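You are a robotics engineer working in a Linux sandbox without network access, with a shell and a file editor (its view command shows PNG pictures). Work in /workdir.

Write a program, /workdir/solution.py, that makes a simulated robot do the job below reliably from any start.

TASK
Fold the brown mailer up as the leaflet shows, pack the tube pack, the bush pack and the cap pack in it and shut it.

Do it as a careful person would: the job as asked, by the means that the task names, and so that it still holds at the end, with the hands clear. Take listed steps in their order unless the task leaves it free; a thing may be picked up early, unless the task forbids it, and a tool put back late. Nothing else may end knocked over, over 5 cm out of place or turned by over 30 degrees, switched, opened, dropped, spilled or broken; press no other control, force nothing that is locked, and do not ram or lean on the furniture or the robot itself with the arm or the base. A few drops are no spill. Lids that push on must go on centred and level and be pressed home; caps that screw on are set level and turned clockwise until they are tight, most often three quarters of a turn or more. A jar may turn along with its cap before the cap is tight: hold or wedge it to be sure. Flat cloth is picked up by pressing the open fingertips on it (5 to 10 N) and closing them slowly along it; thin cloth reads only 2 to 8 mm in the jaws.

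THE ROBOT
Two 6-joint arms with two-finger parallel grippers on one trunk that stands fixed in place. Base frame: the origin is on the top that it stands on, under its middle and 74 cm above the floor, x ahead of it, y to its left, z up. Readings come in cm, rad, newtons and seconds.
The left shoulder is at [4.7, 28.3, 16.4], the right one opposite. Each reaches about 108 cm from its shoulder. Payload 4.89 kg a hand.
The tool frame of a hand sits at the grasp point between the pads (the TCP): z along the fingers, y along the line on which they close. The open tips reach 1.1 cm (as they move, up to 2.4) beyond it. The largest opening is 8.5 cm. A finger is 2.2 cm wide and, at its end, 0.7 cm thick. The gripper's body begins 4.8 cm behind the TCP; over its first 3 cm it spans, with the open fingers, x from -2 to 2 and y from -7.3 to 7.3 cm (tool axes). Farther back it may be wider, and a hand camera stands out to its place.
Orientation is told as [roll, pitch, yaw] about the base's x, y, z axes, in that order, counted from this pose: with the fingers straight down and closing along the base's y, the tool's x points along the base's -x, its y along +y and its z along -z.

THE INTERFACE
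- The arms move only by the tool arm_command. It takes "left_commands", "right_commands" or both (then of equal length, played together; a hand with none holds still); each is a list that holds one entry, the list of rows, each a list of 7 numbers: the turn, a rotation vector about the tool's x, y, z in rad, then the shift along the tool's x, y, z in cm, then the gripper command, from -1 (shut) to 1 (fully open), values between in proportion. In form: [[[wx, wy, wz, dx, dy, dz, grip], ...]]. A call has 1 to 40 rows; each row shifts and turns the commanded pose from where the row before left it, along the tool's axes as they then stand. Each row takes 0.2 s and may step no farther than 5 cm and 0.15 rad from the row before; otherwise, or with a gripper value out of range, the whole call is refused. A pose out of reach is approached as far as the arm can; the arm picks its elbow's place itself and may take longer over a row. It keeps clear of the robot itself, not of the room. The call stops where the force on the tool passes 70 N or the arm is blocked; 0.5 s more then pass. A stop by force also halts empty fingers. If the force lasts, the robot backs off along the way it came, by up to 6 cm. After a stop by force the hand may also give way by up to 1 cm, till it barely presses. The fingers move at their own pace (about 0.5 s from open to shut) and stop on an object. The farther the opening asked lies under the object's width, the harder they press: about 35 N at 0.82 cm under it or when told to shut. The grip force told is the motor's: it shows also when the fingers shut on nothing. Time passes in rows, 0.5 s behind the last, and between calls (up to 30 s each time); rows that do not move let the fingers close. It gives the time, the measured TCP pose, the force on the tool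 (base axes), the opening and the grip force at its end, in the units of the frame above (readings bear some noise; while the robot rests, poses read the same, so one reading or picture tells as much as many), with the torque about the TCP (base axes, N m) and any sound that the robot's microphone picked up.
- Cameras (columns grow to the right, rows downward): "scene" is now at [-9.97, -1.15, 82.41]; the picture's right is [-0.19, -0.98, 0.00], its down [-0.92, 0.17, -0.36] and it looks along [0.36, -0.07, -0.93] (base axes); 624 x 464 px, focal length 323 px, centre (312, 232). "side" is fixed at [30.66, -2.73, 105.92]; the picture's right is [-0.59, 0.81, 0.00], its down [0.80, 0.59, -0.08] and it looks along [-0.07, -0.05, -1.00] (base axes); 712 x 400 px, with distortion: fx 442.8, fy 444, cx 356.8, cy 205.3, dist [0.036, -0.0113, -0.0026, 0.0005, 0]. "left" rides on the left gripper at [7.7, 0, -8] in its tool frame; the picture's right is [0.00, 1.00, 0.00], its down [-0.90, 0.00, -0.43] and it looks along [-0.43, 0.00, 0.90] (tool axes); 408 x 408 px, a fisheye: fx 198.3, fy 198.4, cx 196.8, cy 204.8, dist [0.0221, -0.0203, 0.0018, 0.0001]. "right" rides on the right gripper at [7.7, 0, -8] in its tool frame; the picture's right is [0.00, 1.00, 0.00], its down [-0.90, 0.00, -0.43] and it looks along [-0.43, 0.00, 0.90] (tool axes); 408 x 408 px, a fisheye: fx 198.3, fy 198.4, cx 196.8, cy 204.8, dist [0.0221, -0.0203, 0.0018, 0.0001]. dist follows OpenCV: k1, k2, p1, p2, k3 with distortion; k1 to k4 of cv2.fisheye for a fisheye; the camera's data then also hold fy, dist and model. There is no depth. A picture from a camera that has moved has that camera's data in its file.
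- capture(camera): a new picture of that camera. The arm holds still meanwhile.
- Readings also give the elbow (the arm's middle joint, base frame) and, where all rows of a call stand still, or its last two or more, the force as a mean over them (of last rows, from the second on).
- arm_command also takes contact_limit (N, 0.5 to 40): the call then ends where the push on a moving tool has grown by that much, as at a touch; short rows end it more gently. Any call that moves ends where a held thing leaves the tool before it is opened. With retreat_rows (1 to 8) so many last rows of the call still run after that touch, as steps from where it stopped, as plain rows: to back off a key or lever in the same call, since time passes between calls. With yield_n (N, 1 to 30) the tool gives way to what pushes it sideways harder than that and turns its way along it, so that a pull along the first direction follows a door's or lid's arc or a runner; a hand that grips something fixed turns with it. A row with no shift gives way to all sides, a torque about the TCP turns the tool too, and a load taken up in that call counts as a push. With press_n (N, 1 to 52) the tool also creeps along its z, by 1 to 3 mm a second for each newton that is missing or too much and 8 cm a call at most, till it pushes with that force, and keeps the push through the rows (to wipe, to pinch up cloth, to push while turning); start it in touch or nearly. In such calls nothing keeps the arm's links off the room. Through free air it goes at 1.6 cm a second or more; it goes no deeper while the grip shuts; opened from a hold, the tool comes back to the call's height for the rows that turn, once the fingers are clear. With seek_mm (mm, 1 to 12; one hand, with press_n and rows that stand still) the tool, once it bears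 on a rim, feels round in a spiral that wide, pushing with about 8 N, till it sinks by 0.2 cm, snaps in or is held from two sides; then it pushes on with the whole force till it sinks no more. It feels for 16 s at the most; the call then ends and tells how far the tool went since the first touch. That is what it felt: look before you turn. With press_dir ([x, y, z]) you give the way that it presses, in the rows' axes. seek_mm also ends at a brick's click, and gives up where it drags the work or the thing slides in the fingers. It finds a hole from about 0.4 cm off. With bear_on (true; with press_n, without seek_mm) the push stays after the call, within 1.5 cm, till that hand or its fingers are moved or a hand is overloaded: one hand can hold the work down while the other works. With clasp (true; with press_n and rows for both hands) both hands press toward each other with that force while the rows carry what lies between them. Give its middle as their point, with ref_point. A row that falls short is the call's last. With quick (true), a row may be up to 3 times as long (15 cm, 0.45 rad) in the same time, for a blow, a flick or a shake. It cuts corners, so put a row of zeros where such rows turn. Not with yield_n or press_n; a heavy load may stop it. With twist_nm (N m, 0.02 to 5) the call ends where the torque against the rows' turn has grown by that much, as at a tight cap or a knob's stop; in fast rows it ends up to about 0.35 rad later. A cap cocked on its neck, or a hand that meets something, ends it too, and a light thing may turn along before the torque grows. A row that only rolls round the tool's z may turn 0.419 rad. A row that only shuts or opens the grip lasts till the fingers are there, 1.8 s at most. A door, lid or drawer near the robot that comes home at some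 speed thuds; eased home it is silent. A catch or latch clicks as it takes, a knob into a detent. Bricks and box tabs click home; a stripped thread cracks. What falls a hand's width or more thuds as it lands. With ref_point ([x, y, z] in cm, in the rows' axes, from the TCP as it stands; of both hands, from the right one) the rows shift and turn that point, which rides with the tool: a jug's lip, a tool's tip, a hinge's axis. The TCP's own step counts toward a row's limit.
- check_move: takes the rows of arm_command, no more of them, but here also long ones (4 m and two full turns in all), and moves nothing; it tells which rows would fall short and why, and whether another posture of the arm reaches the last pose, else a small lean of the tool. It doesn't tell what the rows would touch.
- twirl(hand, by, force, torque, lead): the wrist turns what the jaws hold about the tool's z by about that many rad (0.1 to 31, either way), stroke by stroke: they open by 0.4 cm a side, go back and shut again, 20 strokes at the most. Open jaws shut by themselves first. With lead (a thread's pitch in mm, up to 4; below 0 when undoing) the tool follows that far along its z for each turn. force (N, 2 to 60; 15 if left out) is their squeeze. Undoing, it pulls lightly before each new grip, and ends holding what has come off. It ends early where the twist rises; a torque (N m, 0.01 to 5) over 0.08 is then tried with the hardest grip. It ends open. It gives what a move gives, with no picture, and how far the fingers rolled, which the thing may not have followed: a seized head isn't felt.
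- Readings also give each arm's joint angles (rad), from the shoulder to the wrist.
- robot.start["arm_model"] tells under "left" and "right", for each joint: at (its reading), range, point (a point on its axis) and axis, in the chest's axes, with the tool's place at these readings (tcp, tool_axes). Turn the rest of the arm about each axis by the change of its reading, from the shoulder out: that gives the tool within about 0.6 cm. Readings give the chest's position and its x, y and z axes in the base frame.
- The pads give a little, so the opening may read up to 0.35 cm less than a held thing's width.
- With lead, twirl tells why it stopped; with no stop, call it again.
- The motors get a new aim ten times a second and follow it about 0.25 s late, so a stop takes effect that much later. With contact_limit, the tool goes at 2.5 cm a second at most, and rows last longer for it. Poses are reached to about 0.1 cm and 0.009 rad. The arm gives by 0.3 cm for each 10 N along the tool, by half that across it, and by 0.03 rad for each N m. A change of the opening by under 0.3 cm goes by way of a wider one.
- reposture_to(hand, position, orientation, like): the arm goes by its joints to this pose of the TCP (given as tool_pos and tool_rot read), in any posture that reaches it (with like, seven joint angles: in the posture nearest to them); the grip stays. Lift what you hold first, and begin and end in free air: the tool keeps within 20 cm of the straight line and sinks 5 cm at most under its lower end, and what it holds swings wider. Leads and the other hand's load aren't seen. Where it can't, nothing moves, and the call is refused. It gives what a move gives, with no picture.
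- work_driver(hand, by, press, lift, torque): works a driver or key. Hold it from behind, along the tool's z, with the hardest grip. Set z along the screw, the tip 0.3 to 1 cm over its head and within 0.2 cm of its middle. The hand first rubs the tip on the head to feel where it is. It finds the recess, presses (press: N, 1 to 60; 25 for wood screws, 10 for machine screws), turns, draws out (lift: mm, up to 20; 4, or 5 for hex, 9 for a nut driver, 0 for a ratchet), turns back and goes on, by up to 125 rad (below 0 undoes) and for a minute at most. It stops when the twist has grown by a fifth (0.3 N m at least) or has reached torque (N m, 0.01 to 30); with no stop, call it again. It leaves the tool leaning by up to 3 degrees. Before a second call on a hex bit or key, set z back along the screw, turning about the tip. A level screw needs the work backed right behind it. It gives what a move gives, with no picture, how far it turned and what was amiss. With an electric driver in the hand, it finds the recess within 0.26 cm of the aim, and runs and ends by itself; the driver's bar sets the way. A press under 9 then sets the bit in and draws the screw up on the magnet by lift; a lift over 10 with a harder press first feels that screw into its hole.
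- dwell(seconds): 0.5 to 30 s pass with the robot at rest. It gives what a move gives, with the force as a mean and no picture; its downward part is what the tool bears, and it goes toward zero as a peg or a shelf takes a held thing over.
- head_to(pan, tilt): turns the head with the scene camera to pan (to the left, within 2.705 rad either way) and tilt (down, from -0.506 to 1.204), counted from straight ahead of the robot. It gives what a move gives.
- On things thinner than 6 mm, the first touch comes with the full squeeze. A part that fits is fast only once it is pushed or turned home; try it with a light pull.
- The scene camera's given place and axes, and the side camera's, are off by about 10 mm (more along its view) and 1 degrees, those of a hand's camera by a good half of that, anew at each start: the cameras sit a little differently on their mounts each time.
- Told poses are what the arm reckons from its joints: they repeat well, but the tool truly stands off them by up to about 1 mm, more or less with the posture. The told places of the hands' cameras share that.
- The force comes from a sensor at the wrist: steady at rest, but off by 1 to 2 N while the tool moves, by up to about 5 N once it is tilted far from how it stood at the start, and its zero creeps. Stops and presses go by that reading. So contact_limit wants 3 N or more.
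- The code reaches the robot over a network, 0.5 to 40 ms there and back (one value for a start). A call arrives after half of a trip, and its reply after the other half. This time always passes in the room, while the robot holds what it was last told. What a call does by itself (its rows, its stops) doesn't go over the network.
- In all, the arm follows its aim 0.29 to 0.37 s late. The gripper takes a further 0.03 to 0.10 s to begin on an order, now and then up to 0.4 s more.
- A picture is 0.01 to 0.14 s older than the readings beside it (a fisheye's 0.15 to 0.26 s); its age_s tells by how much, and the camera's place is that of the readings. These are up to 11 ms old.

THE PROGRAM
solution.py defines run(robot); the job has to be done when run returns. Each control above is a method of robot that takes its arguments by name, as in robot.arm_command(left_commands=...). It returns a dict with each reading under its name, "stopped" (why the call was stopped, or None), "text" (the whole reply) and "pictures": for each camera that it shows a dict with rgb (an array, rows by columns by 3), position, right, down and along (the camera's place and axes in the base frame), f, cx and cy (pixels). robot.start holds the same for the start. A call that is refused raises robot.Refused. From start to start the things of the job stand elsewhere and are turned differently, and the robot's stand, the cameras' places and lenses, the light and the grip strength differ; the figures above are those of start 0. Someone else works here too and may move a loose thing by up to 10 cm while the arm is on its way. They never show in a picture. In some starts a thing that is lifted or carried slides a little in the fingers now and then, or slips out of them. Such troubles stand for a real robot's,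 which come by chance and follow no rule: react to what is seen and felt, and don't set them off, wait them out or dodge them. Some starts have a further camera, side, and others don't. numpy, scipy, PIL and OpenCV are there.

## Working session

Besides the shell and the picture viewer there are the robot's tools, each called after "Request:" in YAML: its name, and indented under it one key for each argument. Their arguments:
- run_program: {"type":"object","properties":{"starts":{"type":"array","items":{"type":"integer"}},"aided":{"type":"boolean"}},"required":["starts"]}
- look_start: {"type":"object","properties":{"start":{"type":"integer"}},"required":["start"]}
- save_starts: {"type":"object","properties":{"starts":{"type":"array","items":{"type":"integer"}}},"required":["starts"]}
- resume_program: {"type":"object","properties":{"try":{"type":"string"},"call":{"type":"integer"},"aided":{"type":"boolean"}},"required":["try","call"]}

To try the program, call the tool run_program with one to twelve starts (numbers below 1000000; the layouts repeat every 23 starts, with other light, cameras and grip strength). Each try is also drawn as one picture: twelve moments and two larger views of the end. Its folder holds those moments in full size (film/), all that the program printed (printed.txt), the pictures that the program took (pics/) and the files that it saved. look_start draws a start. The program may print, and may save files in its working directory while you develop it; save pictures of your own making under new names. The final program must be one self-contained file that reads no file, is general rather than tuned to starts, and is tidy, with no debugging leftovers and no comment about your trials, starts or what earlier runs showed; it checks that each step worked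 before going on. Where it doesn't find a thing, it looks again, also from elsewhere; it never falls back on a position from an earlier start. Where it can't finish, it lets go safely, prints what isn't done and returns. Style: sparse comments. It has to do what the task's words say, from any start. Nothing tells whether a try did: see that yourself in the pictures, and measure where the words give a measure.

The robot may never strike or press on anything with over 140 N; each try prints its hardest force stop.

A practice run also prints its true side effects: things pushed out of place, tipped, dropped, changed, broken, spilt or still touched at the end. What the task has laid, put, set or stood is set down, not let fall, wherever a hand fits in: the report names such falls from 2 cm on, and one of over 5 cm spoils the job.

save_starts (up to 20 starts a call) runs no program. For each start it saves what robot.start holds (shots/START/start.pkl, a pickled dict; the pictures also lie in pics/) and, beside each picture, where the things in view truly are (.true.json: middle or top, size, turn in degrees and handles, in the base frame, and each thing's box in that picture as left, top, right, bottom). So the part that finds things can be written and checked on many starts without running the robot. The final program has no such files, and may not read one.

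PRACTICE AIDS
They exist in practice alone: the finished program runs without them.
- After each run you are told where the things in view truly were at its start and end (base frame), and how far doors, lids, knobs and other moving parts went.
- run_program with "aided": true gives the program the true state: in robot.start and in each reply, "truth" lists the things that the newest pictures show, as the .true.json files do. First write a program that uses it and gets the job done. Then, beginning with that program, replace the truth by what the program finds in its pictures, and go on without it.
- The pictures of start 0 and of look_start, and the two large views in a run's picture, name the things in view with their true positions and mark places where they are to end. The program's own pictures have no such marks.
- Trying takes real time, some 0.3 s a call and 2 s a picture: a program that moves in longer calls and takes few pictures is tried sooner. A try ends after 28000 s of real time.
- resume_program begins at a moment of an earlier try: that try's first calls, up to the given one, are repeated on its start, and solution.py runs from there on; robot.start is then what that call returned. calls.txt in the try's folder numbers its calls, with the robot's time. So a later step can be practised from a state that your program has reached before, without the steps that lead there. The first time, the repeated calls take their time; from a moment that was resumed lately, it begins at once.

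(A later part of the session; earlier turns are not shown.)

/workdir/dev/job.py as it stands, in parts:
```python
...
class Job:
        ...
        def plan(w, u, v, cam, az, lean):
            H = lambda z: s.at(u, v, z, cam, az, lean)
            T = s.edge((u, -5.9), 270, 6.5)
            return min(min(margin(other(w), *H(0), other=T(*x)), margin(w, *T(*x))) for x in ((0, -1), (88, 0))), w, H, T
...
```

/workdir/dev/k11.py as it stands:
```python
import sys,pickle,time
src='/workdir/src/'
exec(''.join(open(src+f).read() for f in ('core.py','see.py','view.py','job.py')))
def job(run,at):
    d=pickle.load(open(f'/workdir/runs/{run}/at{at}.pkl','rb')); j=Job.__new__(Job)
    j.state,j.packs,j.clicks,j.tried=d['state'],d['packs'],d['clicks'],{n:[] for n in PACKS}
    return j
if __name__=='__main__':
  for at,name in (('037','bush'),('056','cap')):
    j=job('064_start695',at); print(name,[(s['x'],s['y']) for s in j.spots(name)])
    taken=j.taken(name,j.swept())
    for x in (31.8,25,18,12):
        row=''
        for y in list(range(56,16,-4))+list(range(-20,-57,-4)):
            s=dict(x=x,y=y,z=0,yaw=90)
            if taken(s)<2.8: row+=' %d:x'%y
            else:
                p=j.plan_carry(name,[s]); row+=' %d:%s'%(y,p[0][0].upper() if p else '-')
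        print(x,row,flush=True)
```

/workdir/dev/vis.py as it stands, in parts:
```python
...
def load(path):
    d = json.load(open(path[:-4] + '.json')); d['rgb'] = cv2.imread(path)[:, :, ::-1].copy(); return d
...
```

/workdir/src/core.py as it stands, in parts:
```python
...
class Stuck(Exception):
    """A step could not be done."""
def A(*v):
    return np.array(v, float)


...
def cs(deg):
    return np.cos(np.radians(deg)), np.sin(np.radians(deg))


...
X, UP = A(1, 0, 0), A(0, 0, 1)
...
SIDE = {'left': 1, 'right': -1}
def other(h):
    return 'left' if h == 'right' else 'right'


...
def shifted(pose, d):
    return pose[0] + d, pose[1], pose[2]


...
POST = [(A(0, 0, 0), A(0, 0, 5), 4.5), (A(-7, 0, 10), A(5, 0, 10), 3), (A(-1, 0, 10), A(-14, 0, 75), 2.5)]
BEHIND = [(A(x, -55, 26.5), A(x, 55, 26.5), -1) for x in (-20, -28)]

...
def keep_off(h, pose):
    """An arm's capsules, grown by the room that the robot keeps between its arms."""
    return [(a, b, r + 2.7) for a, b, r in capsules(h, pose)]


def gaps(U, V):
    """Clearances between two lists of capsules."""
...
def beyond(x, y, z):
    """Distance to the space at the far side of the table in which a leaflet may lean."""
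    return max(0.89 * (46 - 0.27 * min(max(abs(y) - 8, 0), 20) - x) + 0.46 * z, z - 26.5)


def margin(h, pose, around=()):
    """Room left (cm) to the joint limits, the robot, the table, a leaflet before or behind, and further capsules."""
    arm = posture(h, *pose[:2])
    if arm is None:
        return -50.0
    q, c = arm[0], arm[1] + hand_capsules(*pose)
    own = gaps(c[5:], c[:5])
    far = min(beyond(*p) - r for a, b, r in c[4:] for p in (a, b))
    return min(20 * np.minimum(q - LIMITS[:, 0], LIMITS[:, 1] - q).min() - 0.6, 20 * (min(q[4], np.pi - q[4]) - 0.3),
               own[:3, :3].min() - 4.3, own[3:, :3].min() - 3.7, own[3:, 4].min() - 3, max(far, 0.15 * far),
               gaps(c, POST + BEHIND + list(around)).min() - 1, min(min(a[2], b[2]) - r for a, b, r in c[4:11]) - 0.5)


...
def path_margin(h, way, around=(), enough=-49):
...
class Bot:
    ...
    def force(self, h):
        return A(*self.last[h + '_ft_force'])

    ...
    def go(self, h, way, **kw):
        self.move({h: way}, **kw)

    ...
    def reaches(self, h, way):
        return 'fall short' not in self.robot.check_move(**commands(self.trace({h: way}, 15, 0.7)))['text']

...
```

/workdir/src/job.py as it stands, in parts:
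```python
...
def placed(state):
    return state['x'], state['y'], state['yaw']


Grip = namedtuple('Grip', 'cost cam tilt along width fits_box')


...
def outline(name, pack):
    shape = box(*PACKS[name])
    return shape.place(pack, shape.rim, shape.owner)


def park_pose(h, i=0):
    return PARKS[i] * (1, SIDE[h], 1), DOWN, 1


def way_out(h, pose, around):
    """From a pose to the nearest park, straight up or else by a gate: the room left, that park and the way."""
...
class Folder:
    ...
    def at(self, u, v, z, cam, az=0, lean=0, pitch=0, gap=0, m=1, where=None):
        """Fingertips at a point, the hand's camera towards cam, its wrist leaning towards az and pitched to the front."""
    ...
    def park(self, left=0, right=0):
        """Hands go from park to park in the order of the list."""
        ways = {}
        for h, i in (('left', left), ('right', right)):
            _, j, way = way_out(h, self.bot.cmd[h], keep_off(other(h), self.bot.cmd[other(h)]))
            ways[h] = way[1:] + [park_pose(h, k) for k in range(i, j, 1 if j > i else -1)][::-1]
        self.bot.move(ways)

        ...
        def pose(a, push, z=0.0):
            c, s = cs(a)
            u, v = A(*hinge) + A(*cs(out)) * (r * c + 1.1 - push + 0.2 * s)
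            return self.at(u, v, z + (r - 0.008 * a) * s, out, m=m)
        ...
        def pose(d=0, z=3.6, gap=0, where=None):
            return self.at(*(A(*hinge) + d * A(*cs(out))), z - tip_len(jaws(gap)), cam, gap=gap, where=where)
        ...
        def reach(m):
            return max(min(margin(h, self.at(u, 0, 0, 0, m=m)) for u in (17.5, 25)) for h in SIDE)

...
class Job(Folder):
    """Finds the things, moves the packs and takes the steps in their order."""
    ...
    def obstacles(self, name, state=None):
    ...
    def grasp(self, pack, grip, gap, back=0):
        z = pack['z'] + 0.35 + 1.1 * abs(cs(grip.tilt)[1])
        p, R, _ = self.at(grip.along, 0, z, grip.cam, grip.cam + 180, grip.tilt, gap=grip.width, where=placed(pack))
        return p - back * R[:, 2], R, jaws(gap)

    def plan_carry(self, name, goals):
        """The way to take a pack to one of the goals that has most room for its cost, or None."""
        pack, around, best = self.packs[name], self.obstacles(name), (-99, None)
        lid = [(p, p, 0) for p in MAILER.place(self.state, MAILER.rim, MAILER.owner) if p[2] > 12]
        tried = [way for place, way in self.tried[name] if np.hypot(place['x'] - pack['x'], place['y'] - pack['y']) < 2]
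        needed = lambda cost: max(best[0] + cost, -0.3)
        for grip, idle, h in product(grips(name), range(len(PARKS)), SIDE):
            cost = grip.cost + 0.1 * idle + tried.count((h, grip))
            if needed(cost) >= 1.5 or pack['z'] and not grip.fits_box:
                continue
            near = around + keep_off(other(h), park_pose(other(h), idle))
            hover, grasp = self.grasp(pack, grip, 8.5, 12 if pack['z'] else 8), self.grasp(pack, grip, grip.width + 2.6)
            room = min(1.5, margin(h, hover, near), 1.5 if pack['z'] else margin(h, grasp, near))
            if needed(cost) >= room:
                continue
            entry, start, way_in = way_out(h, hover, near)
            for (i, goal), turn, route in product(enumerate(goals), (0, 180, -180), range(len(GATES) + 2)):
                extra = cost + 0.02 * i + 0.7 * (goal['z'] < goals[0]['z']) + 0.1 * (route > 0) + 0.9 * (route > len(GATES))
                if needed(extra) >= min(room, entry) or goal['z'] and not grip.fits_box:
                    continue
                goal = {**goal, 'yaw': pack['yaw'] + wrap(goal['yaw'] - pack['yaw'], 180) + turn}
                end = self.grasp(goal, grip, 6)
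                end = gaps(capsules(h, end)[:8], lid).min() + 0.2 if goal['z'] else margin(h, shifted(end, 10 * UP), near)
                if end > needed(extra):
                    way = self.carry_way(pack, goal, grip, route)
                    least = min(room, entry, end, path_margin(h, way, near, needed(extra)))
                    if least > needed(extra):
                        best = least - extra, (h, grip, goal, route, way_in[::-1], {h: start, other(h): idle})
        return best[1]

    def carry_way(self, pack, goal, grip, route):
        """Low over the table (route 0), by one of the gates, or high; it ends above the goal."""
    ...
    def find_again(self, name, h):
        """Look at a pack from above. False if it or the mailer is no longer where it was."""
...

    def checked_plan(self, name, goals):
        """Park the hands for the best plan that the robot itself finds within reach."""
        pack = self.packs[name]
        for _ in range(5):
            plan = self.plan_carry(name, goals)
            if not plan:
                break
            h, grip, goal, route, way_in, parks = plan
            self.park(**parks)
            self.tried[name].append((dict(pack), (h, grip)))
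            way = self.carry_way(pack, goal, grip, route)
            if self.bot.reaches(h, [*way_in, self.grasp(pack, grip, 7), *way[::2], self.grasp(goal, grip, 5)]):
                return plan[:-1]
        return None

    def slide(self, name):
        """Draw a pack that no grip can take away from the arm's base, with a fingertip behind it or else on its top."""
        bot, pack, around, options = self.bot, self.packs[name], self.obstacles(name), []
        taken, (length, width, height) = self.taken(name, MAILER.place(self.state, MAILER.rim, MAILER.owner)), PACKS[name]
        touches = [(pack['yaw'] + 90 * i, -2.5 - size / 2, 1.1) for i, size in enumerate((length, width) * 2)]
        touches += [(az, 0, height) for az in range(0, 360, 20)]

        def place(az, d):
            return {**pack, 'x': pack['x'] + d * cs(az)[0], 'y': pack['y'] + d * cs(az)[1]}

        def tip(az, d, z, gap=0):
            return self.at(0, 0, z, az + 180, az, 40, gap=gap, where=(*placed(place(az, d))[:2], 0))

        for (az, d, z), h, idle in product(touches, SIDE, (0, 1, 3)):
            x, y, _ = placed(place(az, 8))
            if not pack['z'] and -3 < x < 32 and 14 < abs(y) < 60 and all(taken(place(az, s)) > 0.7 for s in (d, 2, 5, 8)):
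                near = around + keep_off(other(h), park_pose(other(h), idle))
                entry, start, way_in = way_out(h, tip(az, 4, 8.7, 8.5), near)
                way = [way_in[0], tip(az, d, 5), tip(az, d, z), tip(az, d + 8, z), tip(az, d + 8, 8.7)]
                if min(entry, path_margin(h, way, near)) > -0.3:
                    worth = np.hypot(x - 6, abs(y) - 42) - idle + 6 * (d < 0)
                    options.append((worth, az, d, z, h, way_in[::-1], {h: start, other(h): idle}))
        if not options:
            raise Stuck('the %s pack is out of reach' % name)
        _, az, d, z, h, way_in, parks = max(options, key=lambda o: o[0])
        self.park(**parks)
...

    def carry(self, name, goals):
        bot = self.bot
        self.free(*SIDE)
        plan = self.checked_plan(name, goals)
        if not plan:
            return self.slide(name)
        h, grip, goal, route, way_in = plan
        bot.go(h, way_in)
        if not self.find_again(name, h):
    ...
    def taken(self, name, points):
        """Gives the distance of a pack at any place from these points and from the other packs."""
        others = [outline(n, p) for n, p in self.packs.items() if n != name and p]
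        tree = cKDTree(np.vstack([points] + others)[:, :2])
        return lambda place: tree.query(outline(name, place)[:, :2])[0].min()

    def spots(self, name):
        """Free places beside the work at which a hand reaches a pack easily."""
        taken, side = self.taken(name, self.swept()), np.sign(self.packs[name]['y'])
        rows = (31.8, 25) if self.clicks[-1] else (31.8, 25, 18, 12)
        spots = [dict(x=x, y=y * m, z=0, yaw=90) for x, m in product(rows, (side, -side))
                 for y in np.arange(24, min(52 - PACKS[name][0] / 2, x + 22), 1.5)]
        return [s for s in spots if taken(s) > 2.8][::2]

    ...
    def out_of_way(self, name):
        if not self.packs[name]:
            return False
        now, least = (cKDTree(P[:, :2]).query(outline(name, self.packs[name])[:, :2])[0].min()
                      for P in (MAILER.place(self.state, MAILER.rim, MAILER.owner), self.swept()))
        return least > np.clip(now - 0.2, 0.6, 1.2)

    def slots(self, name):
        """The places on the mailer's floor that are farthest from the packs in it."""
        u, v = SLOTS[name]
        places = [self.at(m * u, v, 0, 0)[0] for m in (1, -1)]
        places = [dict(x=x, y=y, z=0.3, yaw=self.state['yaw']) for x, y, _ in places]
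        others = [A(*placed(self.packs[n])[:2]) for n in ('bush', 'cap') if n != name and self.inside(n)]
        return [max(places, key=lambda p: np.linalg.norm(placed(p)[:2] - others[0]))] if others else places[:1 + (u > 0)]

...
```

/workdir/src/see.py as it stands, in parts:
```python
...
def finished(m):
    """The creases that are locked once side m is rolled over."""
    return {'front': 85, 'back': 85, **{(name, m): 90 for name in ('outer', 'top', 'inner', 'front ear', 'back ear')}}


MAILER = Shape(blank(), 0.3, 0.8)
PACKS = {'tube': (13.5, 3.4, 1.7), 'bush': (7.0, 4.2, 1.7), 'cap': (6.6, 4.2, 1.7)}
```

```bash
cd /workdir; cp solution_073.py solution.py; cat runs/075_start1020/log.txt | tail -3; python3 - <<'E'
import pickle,collections,numpy as np
D=pickle.load(open('runs/075_start1020/probe.pkl','rb'))
print(collections.Counter(d['why'] for d in D))
rs=np.arange(19,5.9,-0.5)
for h,pk in (('left',0),('right',4),('right',3)):
  print(h,pk)
  for phi in (-150,-120,-90,-60,-30,0,30,60):
    s=''
    for d in D:
        if d['h']==h and d['parks']['left']==pk and d['phi']==phi:
            s+=' l%d/%d c%d g%d:%s%.1f/%.1f'%(d['lean'],d['side'],d['cam'],d['gap'],(d['why'] or '-').split()[-1][0],rs[d['k']] if d['k']>=0 else 99,d['model'])
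    if s: print(phi,s[:900])
E
```

```text
#303 park+6 l r   
334
real 212
Counter({"the arm would meet the robot's body": 296, 'the arm would meet the other arm': 37, None: 1})
left 0
-150  l40/50 c90 g0:b14.5/13.0 l40/50 c90 g7:b14.0/14.0 l40/50 c270 g0:b14.5/13.0
-120  l20/0 c0 g0:b12.5/13.0 l20/0 c0 g7:b14.5/15.0 l20/0 c90 g0:b14.5/13.5 l20/0 c90 g7:b14.5/15.0 l20/0 c270 g0:b14.5/14.5 l20/0 c270 g7:b14.5/15.0 l40/0 c180 g0:b8.0/11.0 l40/0 c180 g7:b8.5/11.5 l40/0 c0 g0:b8.0/9.0 l40/0 c0 g7:b7.5/7.5 l40/0 c90 g0:b13.0/9.0 l40/0 c90 g7:b13.5/12.0 l40/0 c270 g0:b12.5/9.0 l40/0 c270 g7:b13.5/12.0 l55/0 c180 g0:b8.0/8.5 l55/0 c180 g7:b6.5/7.5 l55/0 c90 g0:b11.5/8.5 l55/0 c90 g7:b12.5/11.0 l55/0 c270 g0:b11.5/8.5 l55/0 c270 g7:b12.5/11.0 l40/50 c90 g0:b14.5/13.0 l40/50 c90 g7:b14.0/14.0 l40/50 c270 g0:b14.5/13.0 l40/50 c270 g7:b14.0/14.0
-90  l20/0 c0 g0:b12.5/13.0 l20/0 c0 g7:b14.5/15.0 l20/0 c90 g0:b14.0/13.5 l20/0 c90 g7:b14.5/15.0 l20/0 c270 g0:b14.0/14.5 l20/0 c270 g7:b14.5/15.0 l40/0 c180 g0:b9.0/11.0 l40/0 c180 g7:b8.5/11.5 l40/0 c0 g0:b9.0/9.0 l40/0 c0 g7:b8.0/7.5 l40/0 c90 g0:b12.5/9.0 l40/0 c90 g7:b13.0/12.0 l40/0 c270 g0:b12.5/9.0 l40/0 c270 g7:b13.0/12.0 l40/50 c90 g0:b14.5/13.0 l40/50 c90 g7:b14.0/14.0 l40/50 c270 g0:b14.5/13.0 l40/50 c270 g7:b14.0/14.0 l40/-50 c180 g0:b13.0/10.0 l40/-50 c180 g7:b12.5/11.5 l40/-50 c0 g0:b13.0/9.5 l40/-50 c0 g7:b12.5/11.5 l40/-50 c90 g0:b11.0/9.5 l40/-50 c90 g7:b11.5/11.5 l40/-50 c270 g0:b11.0/11.0 l40/-50 c270 g7:b11.5/11.5
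-60  l20/0 c0 g0:b12.5/13.0 l20/0 c0 g7:b14.5/15.0 l20/0 c90 g0:b14.5/13.5 l20/0 c90 g7:b14.5/15.0 l20/0 c270 g0:b14.5/14.5 l20/0 c270 g7:b14.5/15.0 l40/0 c180 g0:b8.0/11.0 l40/0 c180 g7:b8.5/11.5 l40/0 c0 g0:b8.0/9.0 l40/0 c0 g7:b7.0/7.5 l40/0 c90 g0:b13.0/9.0 l40/0 c90 g7:b13.5/12.0 l40/0 c270 g0:b13.0/9.0 l40/0 c270 g7:b13.5/12.0 l55/0 c180 g0:b7.5/8.5 l55/0 c180 g7:b6.5/7.5 l55/0 c90 g0:b11.5/8.5 l55/0 c90 g7:b12.5/11.0 l55/0 c270 g0:b11.5/8.5 l55/0 c270 g7:b12.5/11.0 l40/50 c90 g0:b14.5/13.0 l40/50 c90 g7:b14.0/14.0 l40/50 c270 g0:b14.5/13.0 l40/50 c270 g7:b14.0/14.0 l40/-50 c180 g0:b12.0/10.0 l40/-50 c180 g7:b11.5/11.5 l40/-50 c0 g0:b12.0/9.5 l40/-50 c0 g7:b11.5/11.5 l40/-50 c90 g0:b12.5/9.5 l40/-50 c90 g7:b12.5/11.5 l40/-50 c270 g0:b12.5/11.0 l40/-50 c270 g7:b12.5/11.5
-30  l20/0 c0 g0:b12.5/13.0 l20/0 c0 g7:b14.5/15.0 l20/0 c90 g0:b13.5/13.5 l20/0 c90 g7:b14.5/15.0 l20/0 c270 g0:b13.5/14.5 l20/0 c270 g7:b14.5/15.0 l40/0 c180 g0:b9.0/11.0 l40/0 c180 g7:b8.5/11.5 l40/0 c0 g0:b9.0/9.0 l40/0 c0 g7:b8.0/7.5 l40/0 c90 g0:b12.0/9.0 l40/0 c90 g7:b12.5/12.0 l40/0 c270 g0:b12.0/9.0 l40/0 c270 g7:b12.5/12.0 l55/0 c180 g0:b8.5/8.5 l55/0 c180 g7:b7.5/7.5 l55/0 c90 g0:b11.0/8.5 l55/0 c90 g7:b11.5/11.0 l55/0 c270 g0:b11.0/8.5 l55/0 c270 g7:b11.5/11.0 l40/50 c90 g0:b14.5/13.0 l40/50 c90 g7:b14.0/14.0 l40/50 c270 g0:b14.5/13.0 l40/50 c270 g7:b14.0/14.0 l40/-50 c180 g0:b13.0/10.0 l40/-50 c180 g7:b12.5/11.5 l40/-50 c0 g0:b13.0/9.5 l40/-50 c0 g7:b12.5/11.5 l40/-50 c90 g0:b11.0/9.5 l40/-50 c90 g7:b11.5/11.5 l40/-50 c270 g0:b11.0/11.0 l40/-50 c270 g7:b11.5/11.5
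0  l20/0 c0 g0:b12.5/13.0 l20/0 c0 g7:b14.5/15.0 l20/0 c90 g0:b14.0/13.5 l20/0 c90 g7:b14.5/15.0 l20/0 c270 g0:b14.5/14.5 l20/0 c270 g7:b14.5/15.0 l40/0 c180 g0:b8.0/11.0 l40/0 c180 g7:b8.5/11.5 l40/0 c0 g0:b8.0/9.0 l40/0 c0 g7:b7.5/7.5 l40/0 c90 g0:b12.5/9.0 l40/0 c90 g7:b13.0/12.0 l40/0 c270 g0:b12.5/9.0 l40/0 c270 g7:b13.0/12.0 l40/50 c90 g0:b15.0/13.0 l40/50 c90 g7:b14.0/14.0 l40/50 c270 g0:b15.0/13.0 l40/50 c270 g7:b14.0/14.0 l40/-50 c180 g0:b11.5/10.0 l40/-50 c180 g7:b11.0/11.5 l40/-50 c0 g0:b11.5/9.5 l40/-50 c0 g7:b11.5/11.5 l40/-50 c90 g0:b12.5/9.5 l40/-50 c90 g7:b12.5/11.5 l40/-50 c270 g0:b12.5/11.0 l40/-50 c270 g7:b12.5/11.5
30  l20/0 c0 g0:b12.5/13.0 l20/0 c0 g7:b14.5/15.0 l20/0 c90 g0:b14.0/13.5 l20/0 c90 g7:b14.5/15.0 l20/0 c270 g0:b13.5/14.5 l20/0 c270 g7:b14.5/15.0 l40/0 c180 g0:b9.0/11.0 l40/0 c180 g7:b8.5/11.5 l40/0 c0 g0:b9.0/9.0 l40/0 c0 g7:b8.0/7.5 l40/0 c90 g0:b12.0/9.0 l40/0 c90 g7:b13.0/12.0 l40/0 c270 g0:b12.0/9.0 l40/0 c270 g7:b13.0/12.0 l55/0 c180 g0:b8.5/8.5 l55/0 c180 g7:b7.5/7.5 l55/0 c90 g0:b11.0/8.5 l55/0 c90 g7:b12.0/11.0 l55/0 c270 g0:b11.0/8.5 l55/0 c270 g7:b12.0/11.0 l40/50 c90 g0:b15.0/13.0 l40/50 c90 g7:b14.0/14.0 l40/50 c270 g0:b15.0/13.0 l40/50 c270 g7:b14.0/14.0 l40/-50 c180 g0:b13.0/10.0 l40/-50 c180 g7:b12.5/11.5 l40/-50 c0 g0:b13.0/9.5 l40/-50 c0 g7:b12.5/11.5 l40/-50 c90 g0:b11.5/9.5 l40/-50 c90 g7:b12.0/11.5 l40/-50 c270 g0:b11.5/11.0 l40/-50 c270 g7:b12.0/11.5
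60  l20/0 c0 g0:b12.5/13.0 l20/0 c0 g7:b14.5/15.0 l20/0 c90 g0:b14.5/13.5 l20/0 c90 g7:b15.0/15.0 l20/0 c270 g0:b14.5/14.5 l20/0 c270 g7:b15.0/15.0 l40/0 c180 g0:b8.0/11.0 l40/0 c180 g7:b8.5/11.5 l40/0 c0 g0:b8.0/9.0 l40/0 c0 g7:b7.5/7.5 l40/0 c90 g0:b12.5/9.0 l40/0 c90 g7:b13.5/12.0 l40/0 c270 g0:b13.0/9.0 l40/0 c270 g7:b13.5/12.0 l55/0 c180 g0:b8.0/8.5 l55/0 c180 g7:b6.5/7.5 l55/0 c90 g0:b11.5/8.5 l55/0 c90 g7:b12.5/11.0 l55/0 c270 g0:b11.5/8.5 l55/0 c270 g7:b12.5/11.0 l40/50 c90 g0:b15.0/13.0 l40/50 c90 g7:b14.0/14.0 l40/50 c270 g0:b15.0/13.0 l40/50 c270 g7:b14.0/14.0 l40/-50 c180 g0:b12.0/10.0 l40/-50 c180 g7:b11.5/11.5 l40/-50 c0 g0:b12.0/9.5 l40/-50 c0 g7:b11.5/11.5 l40/-50 c90 g0:b12.5/9.5 l40/-50 c90 g7:b12.5/11.5 l40/-50 c270 g0:b12.5/11.0 l40/-50 c270 g7:b12.5/11.5
right 4
-150  l0/0 c0 g0:a12.5/13.0 l0/0 c0 g7:a12.5/13.0 l0/0 c90 g0:b17.0/15.0 l0/0 c270 g0:b17.0/15.0
-120  l0/0 c0 g0:a12.5/13.0 l0/0 c0 g7:a12.5/13.0 l0/0 c90 g0:b17.5/15.0 l0/0 c270 g0:b17.5/15.0 l20/0 c0 g0:a99.0/9.0 l20/0 c0 g7:b9.0/9.0 l20/0 c90 g0:a99.0/11.5 l20/0 c90 g7:b15.0/14.5 l20/0 c270 g7:b15.0/14.5
-90  l0/0 c0 g0:a13.0/13.0 l0/0 c0 g7:a12.5/13.0 l0/0 c90 g0:b17.0/15.5 l0/0 c270 g0:b17.0/15.5 l20/0 c180 g0:a12.0/14.5 l20/0 c180 g7:a12.5/14.5 l20/0 c0 g0:b9.5/9.0 l20/0 c0 g7:b9.0/9.0 l20/0 c90 g0:b13.5/11.5 l20/0 c90 g7:b14.5/14.5 l20/0 c270 g0:b13.5/11.5 l20/0 c270 g7:b14.5/14.5 l40/50 c180 g0:b12.5/10.0 l40/50 c180 g7:b11.5/11.5 l40/50 c0 g0:b12.5/9.5 l40/50 c0 g7:b11.5/11.5 l40/50 c90 g0:b12.0/9.5 l40/50 c90 g7:b12.5/11.5 l40/50 c270 g0:b12.0/9.5 l40/50 c270 g7:b12.5/11.5
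-60  l0/0 c0 g0:a13.0/13.5 l0/0 c0 g7:a13.0/13.5 l0/0 c90 g0:b17.0/15.5 l0/0 c270 g0:b17.0/15.5 l20/0 c180 g0:a13.0/14.5 l20/0 c180 g7:a13.0/15.0 l20/0 c0 g0:a8.5/9.0 l20/0 c0 g7:b8.5/9.0 l20/0 c90 g0:b14.0/11.5 l20/0 c90 g7:b15.0/14.5 l20/0 c270 g0:b14.0/11.5 l20/0 c270 g7:b15.0/14.5 l40/0 c180 g0:a7.5/9.5 l40/0 c180 g7:a7.5/10.0 l40/0 c0 g0:b7.5/9.0 l40/0 c0 g7:b6.5/7.5 l40/0 c90 g0:b12.5/9.0 l40/0 c90 g7:b13.0/12.0 l40/0 c270 g0:b12.5/9.0 l40/0 c270 g7:b13.0/12.0 l55/0 c180 g0:b6.5/8.5 l55/0 c180 g7:-6.0/7.0 l55/0 c90 g0:b11.5/8.5 l55/0 c90 g7:b12.0/11.0 l55/0 c270 g0:b11.5/8.5 l55/0 c270 g7:b12.0/11.0 l40/50 c180 g0:b12.0/11.0 l40/50 c180 g7:b11.0/11.5 l40/50 c0 g0:b12.0/10.0 l40/50 c0 g7:b11.0/11.5 l40/50 c90 g0:a12.5/14.0 l40/50 c90 g7:b12.0/13.5 l40/50 c270 g0:b12.0/9.5 l40/50 c270 g7:b12.0/11.5
-30  l20/0 c0 g0:a12.5/14.5 l20/0 c0 g7:a12.0/13.5 l20/0 c270 g0:b13.5/15.5 l20/0 c270 g7:b14.0/14.5 l40/0 c180 g0:a8.5/14.0 l40/0 c180 g7:a8.5/14.5 l40/0 c0 g0:b8.5/10.0 l40/0 c0 g7:b7.5/8.5 l40/0 c270 g0:b12.0/11.0 l40/0 c270 g7:b12.5/12.0 l55/0 c180 g0:b8.0/10.5 l55/0 c180 g7:b6.5/10.5 l55/0 c90 g0:b11.0/11.0 l55/0 c90 g7:b11.5/11.5 l55/0 c270 g0:b11.0/8.5 l55/0 c270 g7:b11.5/11.0 l40/-50 c180 g0:b12.5/13.0 l40/-50 c180 g7:b12.0/14.0 l40/-50 c0 g0:b12.5/9.5 l40/-50 c0 g7:b12.0/11.5 l40/-50 c90 g0:b11.0/10.0 l40/-50 c90 g7:b11.5/11.5 l40/-50 c270 g0:b11.0/10.0 l40/-50 c270 g7:b11.5/11.5
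0  l40/-50 c0 g0:a15.5/16.0 l40/-50 c0 g7:a99.0/15.5
right 3
-150  l0/0 c0 g0:a99.0/13.0 l0/0 c0 g7:a99.0/13.0 l0/0 c90 g0:a99.0/15.0 l0/0 c270 g0:a99.0/15.0
-120  l0/0 c0 g0:a13.0/13.0 l0/0 c0 g7:a13.0/13.0 l0/0 c90 g0:b17.5/15.0 l0/0 c270 g0:b17.5/15.0
-90  l20/0 c180 g0:a13.0/15.0 l20/0 c180 g7:a13.0/15.0 l20/0 c0 g0:b9.5/9.0 l20/0 c0 g7:a9.0/9.0 l20/0 c90 g0:b13.5/11.5 l20/0 c90 g7:b14.5/14.5 l20/0 c270 g0:b13.5/11.5 l20/0 c270 g7:b14.5/14.5 l40/50 c180 g0:b12.5/11.5 l40/50 c180 g7:b11.5/11.5 l40/50 c0 g0:b12.5/11.5 l40/50 c0 g7:b11.5/11.5 l40/50 c270 g0:b12.0/10.5 l40/50 c270 g7:b12.5/11.5
-60  l40/0 c0 g0:a10.0/12.0 l40/0 c0 g7:a9.0/11.0 l40/0 c90 g0:b12.5/14.0 l40/0 c90 g7:b13.0/13.5 l40/0 c270 g0:b12.5/13.0 l40/0 c270 g7:b13.0/12.5 l55/0 c180 g0:a9.0/12.0 l55/0 c180 g7:a9.0/12.5 l55/0 c90 g0:b11.5/10.5 l55/0 c90 g7:b12.0/11.0 l55/0 c270 g0:b11.5/9.5 l55/0 c270 g7:b12.0/11.0
```

```bash
cd /workdir; cat > dev/k17.py <<'E'
exec(open('/workdir/dev/k11.py').read().split("if __name__")[0])
from scipy.optimize import minimize
D=pickle.load(open('runs/075_start1020/probe.pkl','rb'))
B=[d for d in D if d['why'] and 'body' in d['why'] and d['k']>0]
def dist(x,pose):
    a,zc,z0,z1=x[:4]; p,R,_=pose
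    return gaps([(p+R@A(0,-a,zc),p+R@A(0,a,zc),0)],[(A(6,42,z0),A(6,42,z1),0)])[0,0]
def res(x):
    v=np.array([(dist(x,d['poses'][d['k']])+dist(x,d['poses'][d['k']-1]))/2 for d in B]); return v
for x0 in ([6,-3,0,6],[5,-1,0,10],[6,-5,0,3]):
    r=minimize(lambda x:np.abs(res(x)-np.median(res(x))).mean(),x0,method='Nelder-Mead',options=dict(maxfev=300))
    v=res(r.x); print(np.round(r.x,2),np.round(np.percentile(v,[0,5,25,50,75,95,100]),2))
for d,x in zip(B,v):
    if abs(x-np.median(v))>0.9: print(d['h'],d['phi'],d['lean'],d['side'],d['cam'],d['gap'],round(x,1))
E
python3 dev/k17.py | head -50; python3 - <<'E'
import json,glob
for n in range(23):
    T={}
    for k in (n+46,n+23,n):
        for f in glob.glob(f'/workdir/shots/{k}/pics/*.true.json'):
            for t in json.load(open(f))['things']: T[t['name']]=t
    print(n,' '.join('%s(%.0f,%.0f,%.0f)'%(k[:3],*T[k]['centre'][:2],T[k]['yaw']) for k in ('brown mailer','tube pack','bush pack','cap pack') if k in T))
E
```

```text
[ 5.22 -1.9  -0.   12.05] [ 8.95 10.3  11.   11.51 12.06 14.22 15.92]
[ 5.22 -1.9  -0.   10.17] [ 8.95 10.3  11.   11.51 12.06 14.22 15.92]
[ 5.22 -1.9   0.    8.51] [ 8.95 10.3  11.   11.51 12.06 14.22 15.92]
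left -150 40 50 90 0 14.0
left -150 40 50 90 7 13.2
left -150 40 50 270 0 14.0
left -120 20 0 0 0 14.2
left -120 20 0 0 7 15.9
left -120 40 0 0 7 10.0
left -120 55 0 180 7 9.6
left -120 55 0 90 7 12.6
left -120 55 0 270 7 12.6
left -120 40 50 90 0 14.0
left -120 40 50 90 7 13.2
left -120 40 50 270 0 14.0
left -120 40 50 270 7 13.2
left -90 20 0 0 0 14.2
left -90 20 0 0 7 15.9
left -90 40 0 0 7 10.5
left -90 40 50 90 0 14.0
left -90 40 50 90 7 13.2
left -90 40 50 270 0 14.0
left -90 40 50 270 7 13.2
left -90 40 -50 90 0 10.5
left -90 40 -50 270 0 10.5
left -60 20 0 0 0 14.2
left -60 20 0 0 7 15.9
left -60 40 0 0 7 9.5
left -60 55 0 180 7 9.6
left -60 55 0 90 7 12.6
left -60 55 0 270 7 12.6
left -60 40 50 90 0 14.0
left -60 40 50 90 7 13.2
left -60 40 50 270 0 14.0
left -60 40 50 270 7 13.2
left -60 40 -50 180 7 10.5
left -60 40 -50 0 7 10.5
left -30 20 0 0 0 14.2
left -30 20 0 0 7 15.9
left -30 20 0 90 0 10.3
left -30 20 0 270 0 10.3
left -30 40 0 0 7 10.5
left -30 55 0 180 7 10.6
left -30 40 50 90 0 14.0
left -30 40 50 90 7 13.2
left -30 40 50 270 0 14.0
left -30 40 50 270 7 13.2
left -30 40 -50 90 0 10.5
left -30 40 -50 270 0 10.5
left 0 20 0 0 0 14.2
0 bro(28,-3,96) tub(18,-35,138) bus(12,20,90) cap(3,26,66)
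1 bro(30,4,100) tub(22,-38,138) bus(24,34,41) cap(7,28,148)
2 bro(19,1,69) tub(26,-45,-99) bus(22,29,-87) cap(6,29,-68)
3 bro(23,-5,72) tub(28,-39,12) bus(7,20,172) cap(23,28,78)
4 bro(18,-6,80) tub(23,-56,-28) bus(23,32,175) cap(28,23,167)
5 bro(20,15,97) tub(22,-27,20) bus(25,40,151) cap(34,32,-157)
6 bro(21,1,117) tub(15,-30,170) bus(28,36,176) cap(17,36,58)
7 bro(19,-5,104) tub(20,-45,-119) bus(19,25,15) cap(6,23,-15)
8 bro(19,4,115) tub(23,-44,91) bus(26,30,-159) cap(15,32,155)
9 bro(21,7,-125) tub(26,38,-92) bus(10,-21,-33) cap(17,-33,121)
10 bro(16,-1,70) tub(0,-27,123) bus(21,31,-6) cap(0,29,9)
11 bro(22,7,106) tub(19,-41,-107) bus(30,41,144) cap(30,30,43)
12 bro(20,2,72) tub(34,-45,163) bus(24,43,61) cap(35,29,-31)
13 bro(18,6,67) tub(29,-27,142) bus(23,36,-3) cap(33,43,-87)
14 bro(28,-0,112) tub(20,-38,-66) bus(34,34,-144) cap(9,24,-53)
15 bro(28,-14,80) tub(27,-54,-148) bus(15,21,-62) cap(31,18,155)
16 bro(22,-15,123) tub(27,-60,-138) bus(23,17,20) cap(9,16,86)
17 bro(26,-4,67) tub(30,-36,143) bus(35,41,173) cap(18,31,-173)
18 bro(15,13,-89) tub(24,44,179) bus(19,-31,74) cap(32,-16,1)
19 bro(21,-1,92) tub(23,-36,176) bus(31,33,94) cap(8,29,14)
20 bro(14,8,-81) tub(27,36,84) bus(30,-14,74) cap(15,-28,18)
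21 bro(27,-4,116) tub(25,-44,5) bus(4,24,28) cap(19,30,84)
22 bro(24,2,98) tub(22,-30,122) bus(20,36,66) cap(33,34,-84)
```

```bash
cd /workdir; cat > dev/k17.py <<'E'
exec(open('/workdir/dev/k11.py').read().split("if __name__")[0])
from scipy.optimize import minimize
D=pickle.load(open('runs/075_start1020/probe.pkl','rb'))
rs=np.arange(19,5.9,-0.5)
B=[d for d in D if d['why'] and 'body' in d['why'] and d['k']>0 and not (d['h']=='left' and (d['side']==50 or d['lean']==20 and d['cam']==0))]
P=np.array([(d['poses'][d['k']][0]+d['poses'][d['k']-1][0])/2 for d in B]); R=np.array([d['poses'][d['k']][1] for d in B])
def res(x):
    a,zc,z1,b=x[:4]
    U=[(p+r@A(0,-a,zc),p+r@A(0,a,zc),0) for p,r in zip(P,R)]
    return gaps(U,[(A(6,42,-5),A(6,42,z1),0)])[:,0]
for x0 in ([6,-3,6,0],[5,-1,10,0],[6,-5,3,0],[6,-5,0,0]):
    r=minimize(lambda x:np.abs(res(x)-np.median(res(x))).mean(),x0,method='Nelder-Mead',options=dict(maxfev=600))
    v=res(r.x); print(np.round(r.x,2),np.round(np.percentile(v,[0,5,25,50,75,95,100]),2))
import collections
G=collections.defaultdict(list)
for d,x in zip(B,v): G[d['h'],d['lean'],d['side'],d['cam']%180,d['gap']].append(round(x,1))
for k in sorted(G): print(k,min(G[k]),max(G[k]))
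E
python3 dev/k17.py | head -60
```

```text
[ 5.87 -0.86  8.4   0.  ] [ 8.28  9.31 10.04 10.34 10.92 11.38 11.88]
[ 5.87 -0.86 10.44 -0.  ] [ 8.28  9.31 10.04 10.34 10.92 11.38 11.88]
[ 5.87 -0.86  8.43 -0.01] [ 8.28  9.31 10.04 10.34 10.92 11.38 11.88]
[ 5.04  0.64 -0.    0.  ] [ 7.47  8.67 10.42 11.02 11.83 12.69 13.17]
('left', 20, 0, 90, 0) 10.9 11.8
('left', 20, 0, 90, 7) 10.8 11.3
('left', 40, -50, 0, 0) 10.0 11.3
('left', 40, -50, 0, 7) 8.7 10.1
('left', 40, -50, 90, 0) 11.6 12.8
('left', 40, -50, 90, 7) 11.0 11.9
('left', 40, 0, 0, 0) 9.9 10.8
('left', 40, 0, 0, 7) 8.0 9.4
('left', 40, 0, 90, 0) 11.4 12.3
('left', 40, 0, 90, 7) 10.6 11.5
('left', 55, 0, 0, 0) 9.6 10.5
('left', 55, 0, 0, 7) 7.6 8.6
('left', 55, 0, 90, 0) 12.0 12.4
('left', 55, 0, 90, 7) 11.0 11.9
('right', 0, 0, 90, 0) 12.7 13.2
('right', 20, 0, 0, 0) 10.9 10.9
('right', 20, 0, 0, 7) 9.2 9.7
('right', 20, 0, 90, 0) 10.9 11.3
('right', 20, 0, 90, 7) 10.4 11.3
('right', 40, -50, 0, 0) 10.9 10.9
('right', 40, -50, 0, 7) 9.6 9.6
('right', 40, -50, 90, 0) 11.6 11.6
('right', 40, -50, 90, 7) 11.0 11.0
('right', 40, 0, 0, 0) 9.4 10.3
('right', 40, 0, 0, 7) 7.5 8.5
('right', 40, 0, 90, 0) 11.4 11.8
('right', 40, 0, 90, 7) 10.6 11.0
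('right', 40, 50, 0, 0) 10.5 10.9
('right', 40, 50, 0, 7) 8.7 9.2
('right', 40, 50, 90, 0) 12.4 12.4
('right', 40, 50, 90, 7) 11.5 11.9
('right', 55, 0, 0, 0) 8.6 10.1
('right', 55, 0, 0, 7) 7.6 7.6
('right', 55, 0, 90, 0) 12.0 12.4
('right', 55, 0, 90, 7) 11.0 11.5
```

```bash
cd /workdir; cat >> dev/k17.py <<'E'
print('two')
g=np.array([(d['poses'][0][2]+1)*2.125 for d in B])
def res2(x):
    a,zc,D1,D2,z1=x
    foot=[(A(6,42,-5),A(6,42,z1),0)]
    d1=np.minimum(*(gaps([(p+r@A(0,s*a,zc),)*2+(0,) for p,r in zip(P,R)],foot)[:,0] for s in (1,-1)))-D1
    d2=np.minimum(*(gaps([(p+r@A(0,s*(h+.3),1.2-.3*h),)*2+(0,) for p,r,h in zip(P,R,g)],foot)[:,0] for s in (1,-1)))-D2
    return np.minimum(d1,d2)
for x0 in ([6,-3,11,9,10],[5,-1,10,9,6],[7,-5,11,9,12]):
    r=minimize(lambda x:(res2(x)**2).mean(),x0,method='Nelder-Mead',options=dict(maxfev=800))
    v=res2(r.x); print(np.round(r.x,2),np.round(np.percentile(v,[0,5,25,50,75,95,100]),2))
G=collections.defaultdict(list)
for d,x in zip(B,v): G[d['h'],d['lean'],d['side'],d['cam']%180,d['gap']].append(round(x,1))
print(' | '.join('%s %s %s'%(k,min(G[k]),max(G[k])) for k in sorted(G)))
E
python3 dev/k17.py | sed -n '/two/,$p'
```

```text
two
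[ 5.26 -1.15 11.02  9.38 16.44] [-1.64 -1.03 -0.35 -0.02  0.41  0.9   1.46]
[ 5.26 -1.15 11.02  9.38  8.06] [-1.64 -1.03 -0.35 -0.02  0.41  0.9   1.46]
[ 5.26 -1.15 11.02  9.38 18.53] [-1.64 -1.03 -0.35 -0.02  0.41  0.9   1.46]
('left', 20, 0, 90, 0) -1.0 -0.0 | ('left', 20, 0, 90, 7) -0.3 0.2 | ('left', 40, -50, 0, 0) -0.5 0.8 | ('left', 40, -50, 0, 7) -1.5 -0.1 | ('left', 40, -50, 90, 0) -0.8 0.7 | ('left', 40, -50, 90, 7) -0.6 0.4 | ('left', 40, 0, 0, 0) -0.4 0.6 | ('left', 40, 0, 0, 7) -0.6 0.7 | ('left', 40, 0, 90, 0) -0.5 0.5 | ('left', 40, 0, 90, 7) -0.6 0.4 | ('left', 55, 0, 0, 0) -0.6 0.4 | ('left', 55, 0, 0, 7) -0.6 0.2 | ('left', 55, 0, 90, 0) 0.1 0.6 | ('left', 55, 0, 90, 7) -0.1 0.9 | ('right', 0, 0, 90, 0) 1.0 1.5 | ('right', 20, 0, 0, 0) 0.8 0.8 | ('right', 20, 0, 0, 7) -0.0 0.4 | ('right', 20, 0, 90, 0) -1.0 -0.5 | ('right', 20, 0, 90, 7) -0.8 0.2 | ('right', 40, -50, 0, 0) 0.4 0.4 | ('right', 40, -50, 0, 7) -0.6 -0.6 | ('right', 40, -50, 90, 0) -0.8 -0.8 | ('right', 40, -50, 90, 7) -0.6 -0.6 | ('right', 40, 0, 0, 0) -0.8 0.1 | ('right', 40, 0, 0, 7) -1.1 -0.2 | ('right', 40, 0, 90, 0) -0.5 -0.0 | ('right', 40, 0, 90, 7) -0.6 -0.1 | ('right', 40, 50, 0, 0) -0.1 0.4 | ('right', 40, 50, 0, 7) -1.5 -1.0 | ('right', 40, 50, 90, 0) 0.2 0.2 | ('right', 40, 50, 90, 7) -0.1 0.4 | ('right', 55, 0, 0, 0) -1.6 -0.1 | ('right', 55, 0, 0, 7) -0.6 -0.6 | ('right', 55, 0, 90, 0) 0.1 0.6 | ('right', 55, 0, 90, 7) -0.1 0.4
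```

```bash
cd /workdir/src; python3 - <<'E'
s=open('core.py').read()
s=s.replace("""BEHIND = [""","""FEET = [(A(6, y, 0), A(6, y, 8), 8.2) for y in (-42, 42)]
BEHIND = [""")
s=s.replace("""    far = min(beyond(*p) - r for a, b, r in c[4:] for p in (a, b))
""","""    far = min(beyond(*p) - r for a, b, r in c[4:] for p in (a, b))
    fingers = [(p, p, 3) for p in pose[0] + A((0, -5.3, -1.2), (0, 5.3, -1.2)) @ pose[1].T] + c[12::2]
""")
s=s.replace("""               gaps(c, POST + BEHIND + list(around)).min() - 1, min(min(a[2], b[2]) - r for a, b, r in c[4:11]) - 0.5)""","""               gaps(c, POST + BEHIND + list(around)).min() - 1, gaps(fingers, FEET).min(),
               min(min(a[2], b[2]) - r for a, b, r in c[4:11]) - 0.5)""")
open('core.py','w').write(s)
s=open('job.py').read()
s=s.replace("""    def plan_carry(self, name, goals):
        \"\"\"The way to take a pack to one of the goals that has most room for its cost, or None.\"\"\"
        pack, around, best = self.packs[name], self.obstacles(name), (-99, None)
        lid = [(p, p, 0) for p in MAILER.place(self.state, MAILER.rim, MAILER.owner) if p[2] > 12]
        tried = [way for place, way in self.tried[name] if np.hypot(place['x'] - pack['x'], place['y'] - pack['y']) < 2]
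""","""    def tried_here(self, name):
        pack = self.packs[name]
        return [way for place, way in self.tried[name] if np.hypot(place['x'] - pack['x'], place['y'] - pack['y']) < 2]

    def plan_carry(self, name, goals, refused):
        \"\"\"The way to take a pack to one of the goals that has most room for its cost, or None.\"\"\"
        pack, around, tried, best = self.packs[name], self.obstacles(name), self.tried_here(name), (-99, None)
        lid = [(p, p, 0) for p in MAILER.place(self.state, MAILER.rim, MAILER.owner) if p[2] > 12]
""")
s=s.replace("""            if needed(cost) >= 1.5 or pack['z'] and not grip.fits_box:
""","""            if needed(cost) >= 1.5 or pack['z'] and not grip.fits_box or (h, grip) in refused:
""")
a=s.index("    def checked_plan("); b=s.index("    def carry(self, name, goals):")
s=s[:a]+'''    def checked_plan(self, name, goals):
        """Park the hands for the best plan that the robot itself finds within reach."""
        pack, refused = self.packs[name], []
        while len(refused) < 8 and (plan := self.plan_carry(name, goals, refused)):
            h, grip, goal, route, way_in, parks = plan
            self.park(**parks)
            way = self.carry_way(pack, goal, grip, route)
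            if self.bot.reaches(h, [*way_in, self.grasp(pack, grip, 7), *way[::2], self.grasp(goal, grip, 5)]):
                self.tried[name].append((dict(pack), (h, grip)))
                return plan[:-1]
            refused.append((h, grip))
        return None

    def fingertip(self, pack, touch, d, z, gap=0):
        where, towards = slid(pack, touch.az, d), touch.az + touch.aside
        return self.at(0, 0, z, towards + touch.cam, towards, touch.lean, gap=gap, where=(where['x'], where['y'], 0))

    def plan_slides(self, name):
        """Ways to draw a pack out into the open, the best first."""
        pack, around, tried, options = self.packs[name], self.obstacles(name), self.tried_here(name), []
        taken, (length, width, height) = self.taken(name, MAILER.place(self.state, MAILER.rim, MAILER.owner)), PACKS[name]
        hooks = [(pack['yaw'] + 90 * i, -2.5 - size / 2, 1.1) for i, size in enumerate((length, width) * 2)]
        for az, d, z in hooks + [(az, 0, height) for az in range(0, 360, 20)]:
            x, y, _ = placed(slid(pack, az, 8))
            on_table = min(0, pack['x']) < x < max(32, pack['x']) and abs(y) < max(52, abs(pack['y']) + 1)
            if on_table and all(taken(slid(pack, az, s)) > min(0.7, taken(pack) - 0.1) for s in (d, 2, 5, 8)):
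                worth = min(np.hypot(x - 6, abs(y) - 42), np.hypot(x, y), 24) + 0.25 * min(x, 16) + 3 * (d < 0)
                styles = product((0,) if d else (0, 40, -40, 80, -80), (40, 55, 20), (180, 0))
                for touch, h, idle in product([Touch(az, d, z, *style) for style in styles], SIDE, (0, 1, 3, 4)):
                    cost = 0.02 * abs(touch.aside) + 0.05 * abs(touch.lean - 40) + (touch.cam == 0) + 0.5 * idle
                    options.append((cost + 4 * tried.count((h, az // 40, d)) - worth, touch, h, idle))
        for _, touch, h, idle in sorted(options):
            near, (_, d, z, *_) = around + keep_off(other(h), park_pose(other(h), idle)), touch
            way = [self.fingertip(pack, touch, *x) for x in ((4, 8.7, 8.5), (d, 5), (d, z), (d + 8, z), (d + 8, 8.7))]
            if margin(h, way[2], near) > -0.3 and path_margin(h, way, near, -0.3) > -0.3:
                entry, start, way_in = way_out(h, way[0], near)
                if entry > -0.3:
                    yield h, touch, way_in[::-1], way, {h: start, other(h): idle}

    def slide(self, name):
        """Move a pack that no grip can take, with a fingertip behind it or else on its top."""
        bot = self.bot
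        for h, touch, way_in, way, parks in () if self.packs[name]['z'] else self.plan_slides(name):
            self.park(**parks)
            if bot.reaches(h, way_in + way):
                break
        else:
            raise Stuck('the %s pack is out of reach' % name)
        az, d, z, *_ = touch
        self.tried[name].append((dict(self.packs[name]), (h, az // 40, d)))
        bot.go(h, way_in)
        if not self.find_again(name, h):
            raise Stuck('the %s pack is not seen where it was' % name)
        pack = self.packs[name]
        tip = lambda *x: self.fingertip(pack, touch, *x)
        bot.go(h, [tip(d, 5)] + [tip(d, z + 1.2)] * 2, step=2)
        bot.go(h, [tip(d, z)], step=0.3, contact_limit=5)
        for _ in range(0 if d else 3):
            if bot.force(h)[2] < 7:
                bot.go(h, [shifted(bot.cmd[h], -0.25 * UP)] * 2)
        bot.go(h, [shifted(bot.cmd[h], 8 * A(*cs(az), 0))], step=0.5)
        bot.go(h, [tip(d + 7.5, 4), tip(d + 8, 8.7, 8.5), way_in[-1]], step=2)
        self.packs[name] = slid(pack, az, 7.5)
        self.find_again(name, h)
        self.park()

'''+s[b:]
s=s.replace("""Grip = namedtuple('Grip', 'cost cam tilt along width fits_box')
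""","""def slid(pack, az, d):
    return {**pack, 'x': pack['x'] + d * cs(az)[0], 'y': pack['y'] + d * cs(az)[1]}


Touch = namedtuple('Touch', 'az d z aside lean cam')
Grip = namedtuple('Grip', 'cost cam tilt along width fits_box')
""")
open('job.py','w').write(s)
E
cd /workdir; cat > dev/k18.py <<'E'
exec(open('/workdir/dev/k11.py').read().split("if __name__")[0])
import json,glob
def layout(n):
    T={}
    for k in (n+46,n+23,n):
        for f in glob.glob(f'/workdir/shots/{k}/pics/*.true.json'):
            for t in json.load(open(f))['things']: T[t['name']]=t
    P=lambda k:dict(x=T[k]['centre'][0],y=T[k]['centre'][1],yaw=T[k]['yaw'],z=0)
    return P('brown mailer'),{n:P(n+' pack') for n in PACKS},T
def fresh(state,packs,done):
    j=Job.__new__(Job); j.state=dict(state); j.packs={k:dict(v) for k,v in packs.items()}; j.clicks={1:2*done,-1:2*done}; j.tried={n:[] for n in PACKS}
    return j
BOX=dict(x=29.7,y=0,yaw=90); BOX.update(finished(1)); BOX.update(finished(-1))
def solve(j,name,goals):
    out=''
    for i in range(5):
        p=j.plan_carry(name,goals(),[])
        if p:
            out+=' carry(%s%s)'%(p[0][0],'B' if p[2]['z'] else 'S'); return True,out
        s=next(j.plan_slides(name),None)
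        if not s: return False,out
        t=s[1]; j.packs[name]=slid(j.packs[name],t.az,7.5); out+=' slide(%s az%d d%d a%d l%d c%d)'%(s[0][0],t.az%360,t.d,t.aside,t.lean,t.cam)
    return False,out
if __name__=='__main__':
    rng=np.random.default_rng(int(sys.argv[1])); N=int(sys.argv[2]); k=0
    while k<N:
        n=int(rng.integers(23)); state,packs,T=layout(n); name=list(PACKS)[rng.integers(3)]
        j=fresh(state,packs,0); early=not j.out_of_way(name)
        if not early: j=fresh(BOX,{m:(packs[m] if list(PACKS).index(m)>=list(PACKS).index(name) else dict(x=26,y=0,yaw=90,z=0.3)) for m in PACKS},1)
        p=slid(packs[name],rng.uniform(0,360),rng.uniform(5,10)); p['yaw']+=rng.uniform(-20,20)
        O=outline(name,p); body=MAILER.place(j.state,np.vstack([MAILER.rim,MAILER.fill[:,:3]]),np.r_[MAILER.owner,MAILER.fill[:,3].astype(int)])
        if j.taken(name,body)(p)<0.8 or np.hypot(O[:,0]-6,abs(O[:,1])-42).min()<7 or np.hypot(O[:,0],O[:,1]).min()<5.5 or p['x']>42: continue
        r=np.hypot(p['x']-6,abs(p['y'])-42)
        if r>18 and p['x']>8 and rng.random()>0.15: continue
        j.packs[name]=p; k+=1; t=time.time()
        if early and j.out_of_way(name): j=fresh(BOX,{m:(j.packs[m] if m==name else dict(x=26,y=0,yaw=90,z=0.3)) for m in PACKS},1); early=False
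        ok,out=solve(j,name,(lambda:j.spots(name)) if early else (lambda:j.slots(name)+j.spots(name)))
        print('OK ' if ok else 'BAD',n,name,'early' if early else 'late','%.0f,%.0f,%.0f r%.0f'%(*placed(p),r),out,'%.0fs'%(time.time()-t),flush=True)
E
(timeout 560 python3 dev/k18.py 1 60 > /tmp/a1.txt 2>&1 & timeout 560 python3 dev/k18.py 2 60 > /tmp/a2.txt 2>&1; wait); cat /tmp/a1.txt /tmp/a2.txt | grep -c OK;  cat /tmp/a1.txt /tmp/a2.txt | grep -E 'BAD|slide|Error|line'
```

```text
120
OK  14 tube late 15,-36,-61 r11  slide(r az40 d0 a0 l40 c180) carry(lB) 2s
OK  2 cap late 1,33,-54 r11  slide(l az280 d0 a-40 l40 c0) carry(rS) 3s
OK  6 tube late 9,-30,166 r12  slide(r az80 d0 a0 l40 c180) carry(lB) 3s
OK  8 tube late 15,-45,91 r10  slide(r az340 d0 a0 l55 c180) carry(rS) 2s
```

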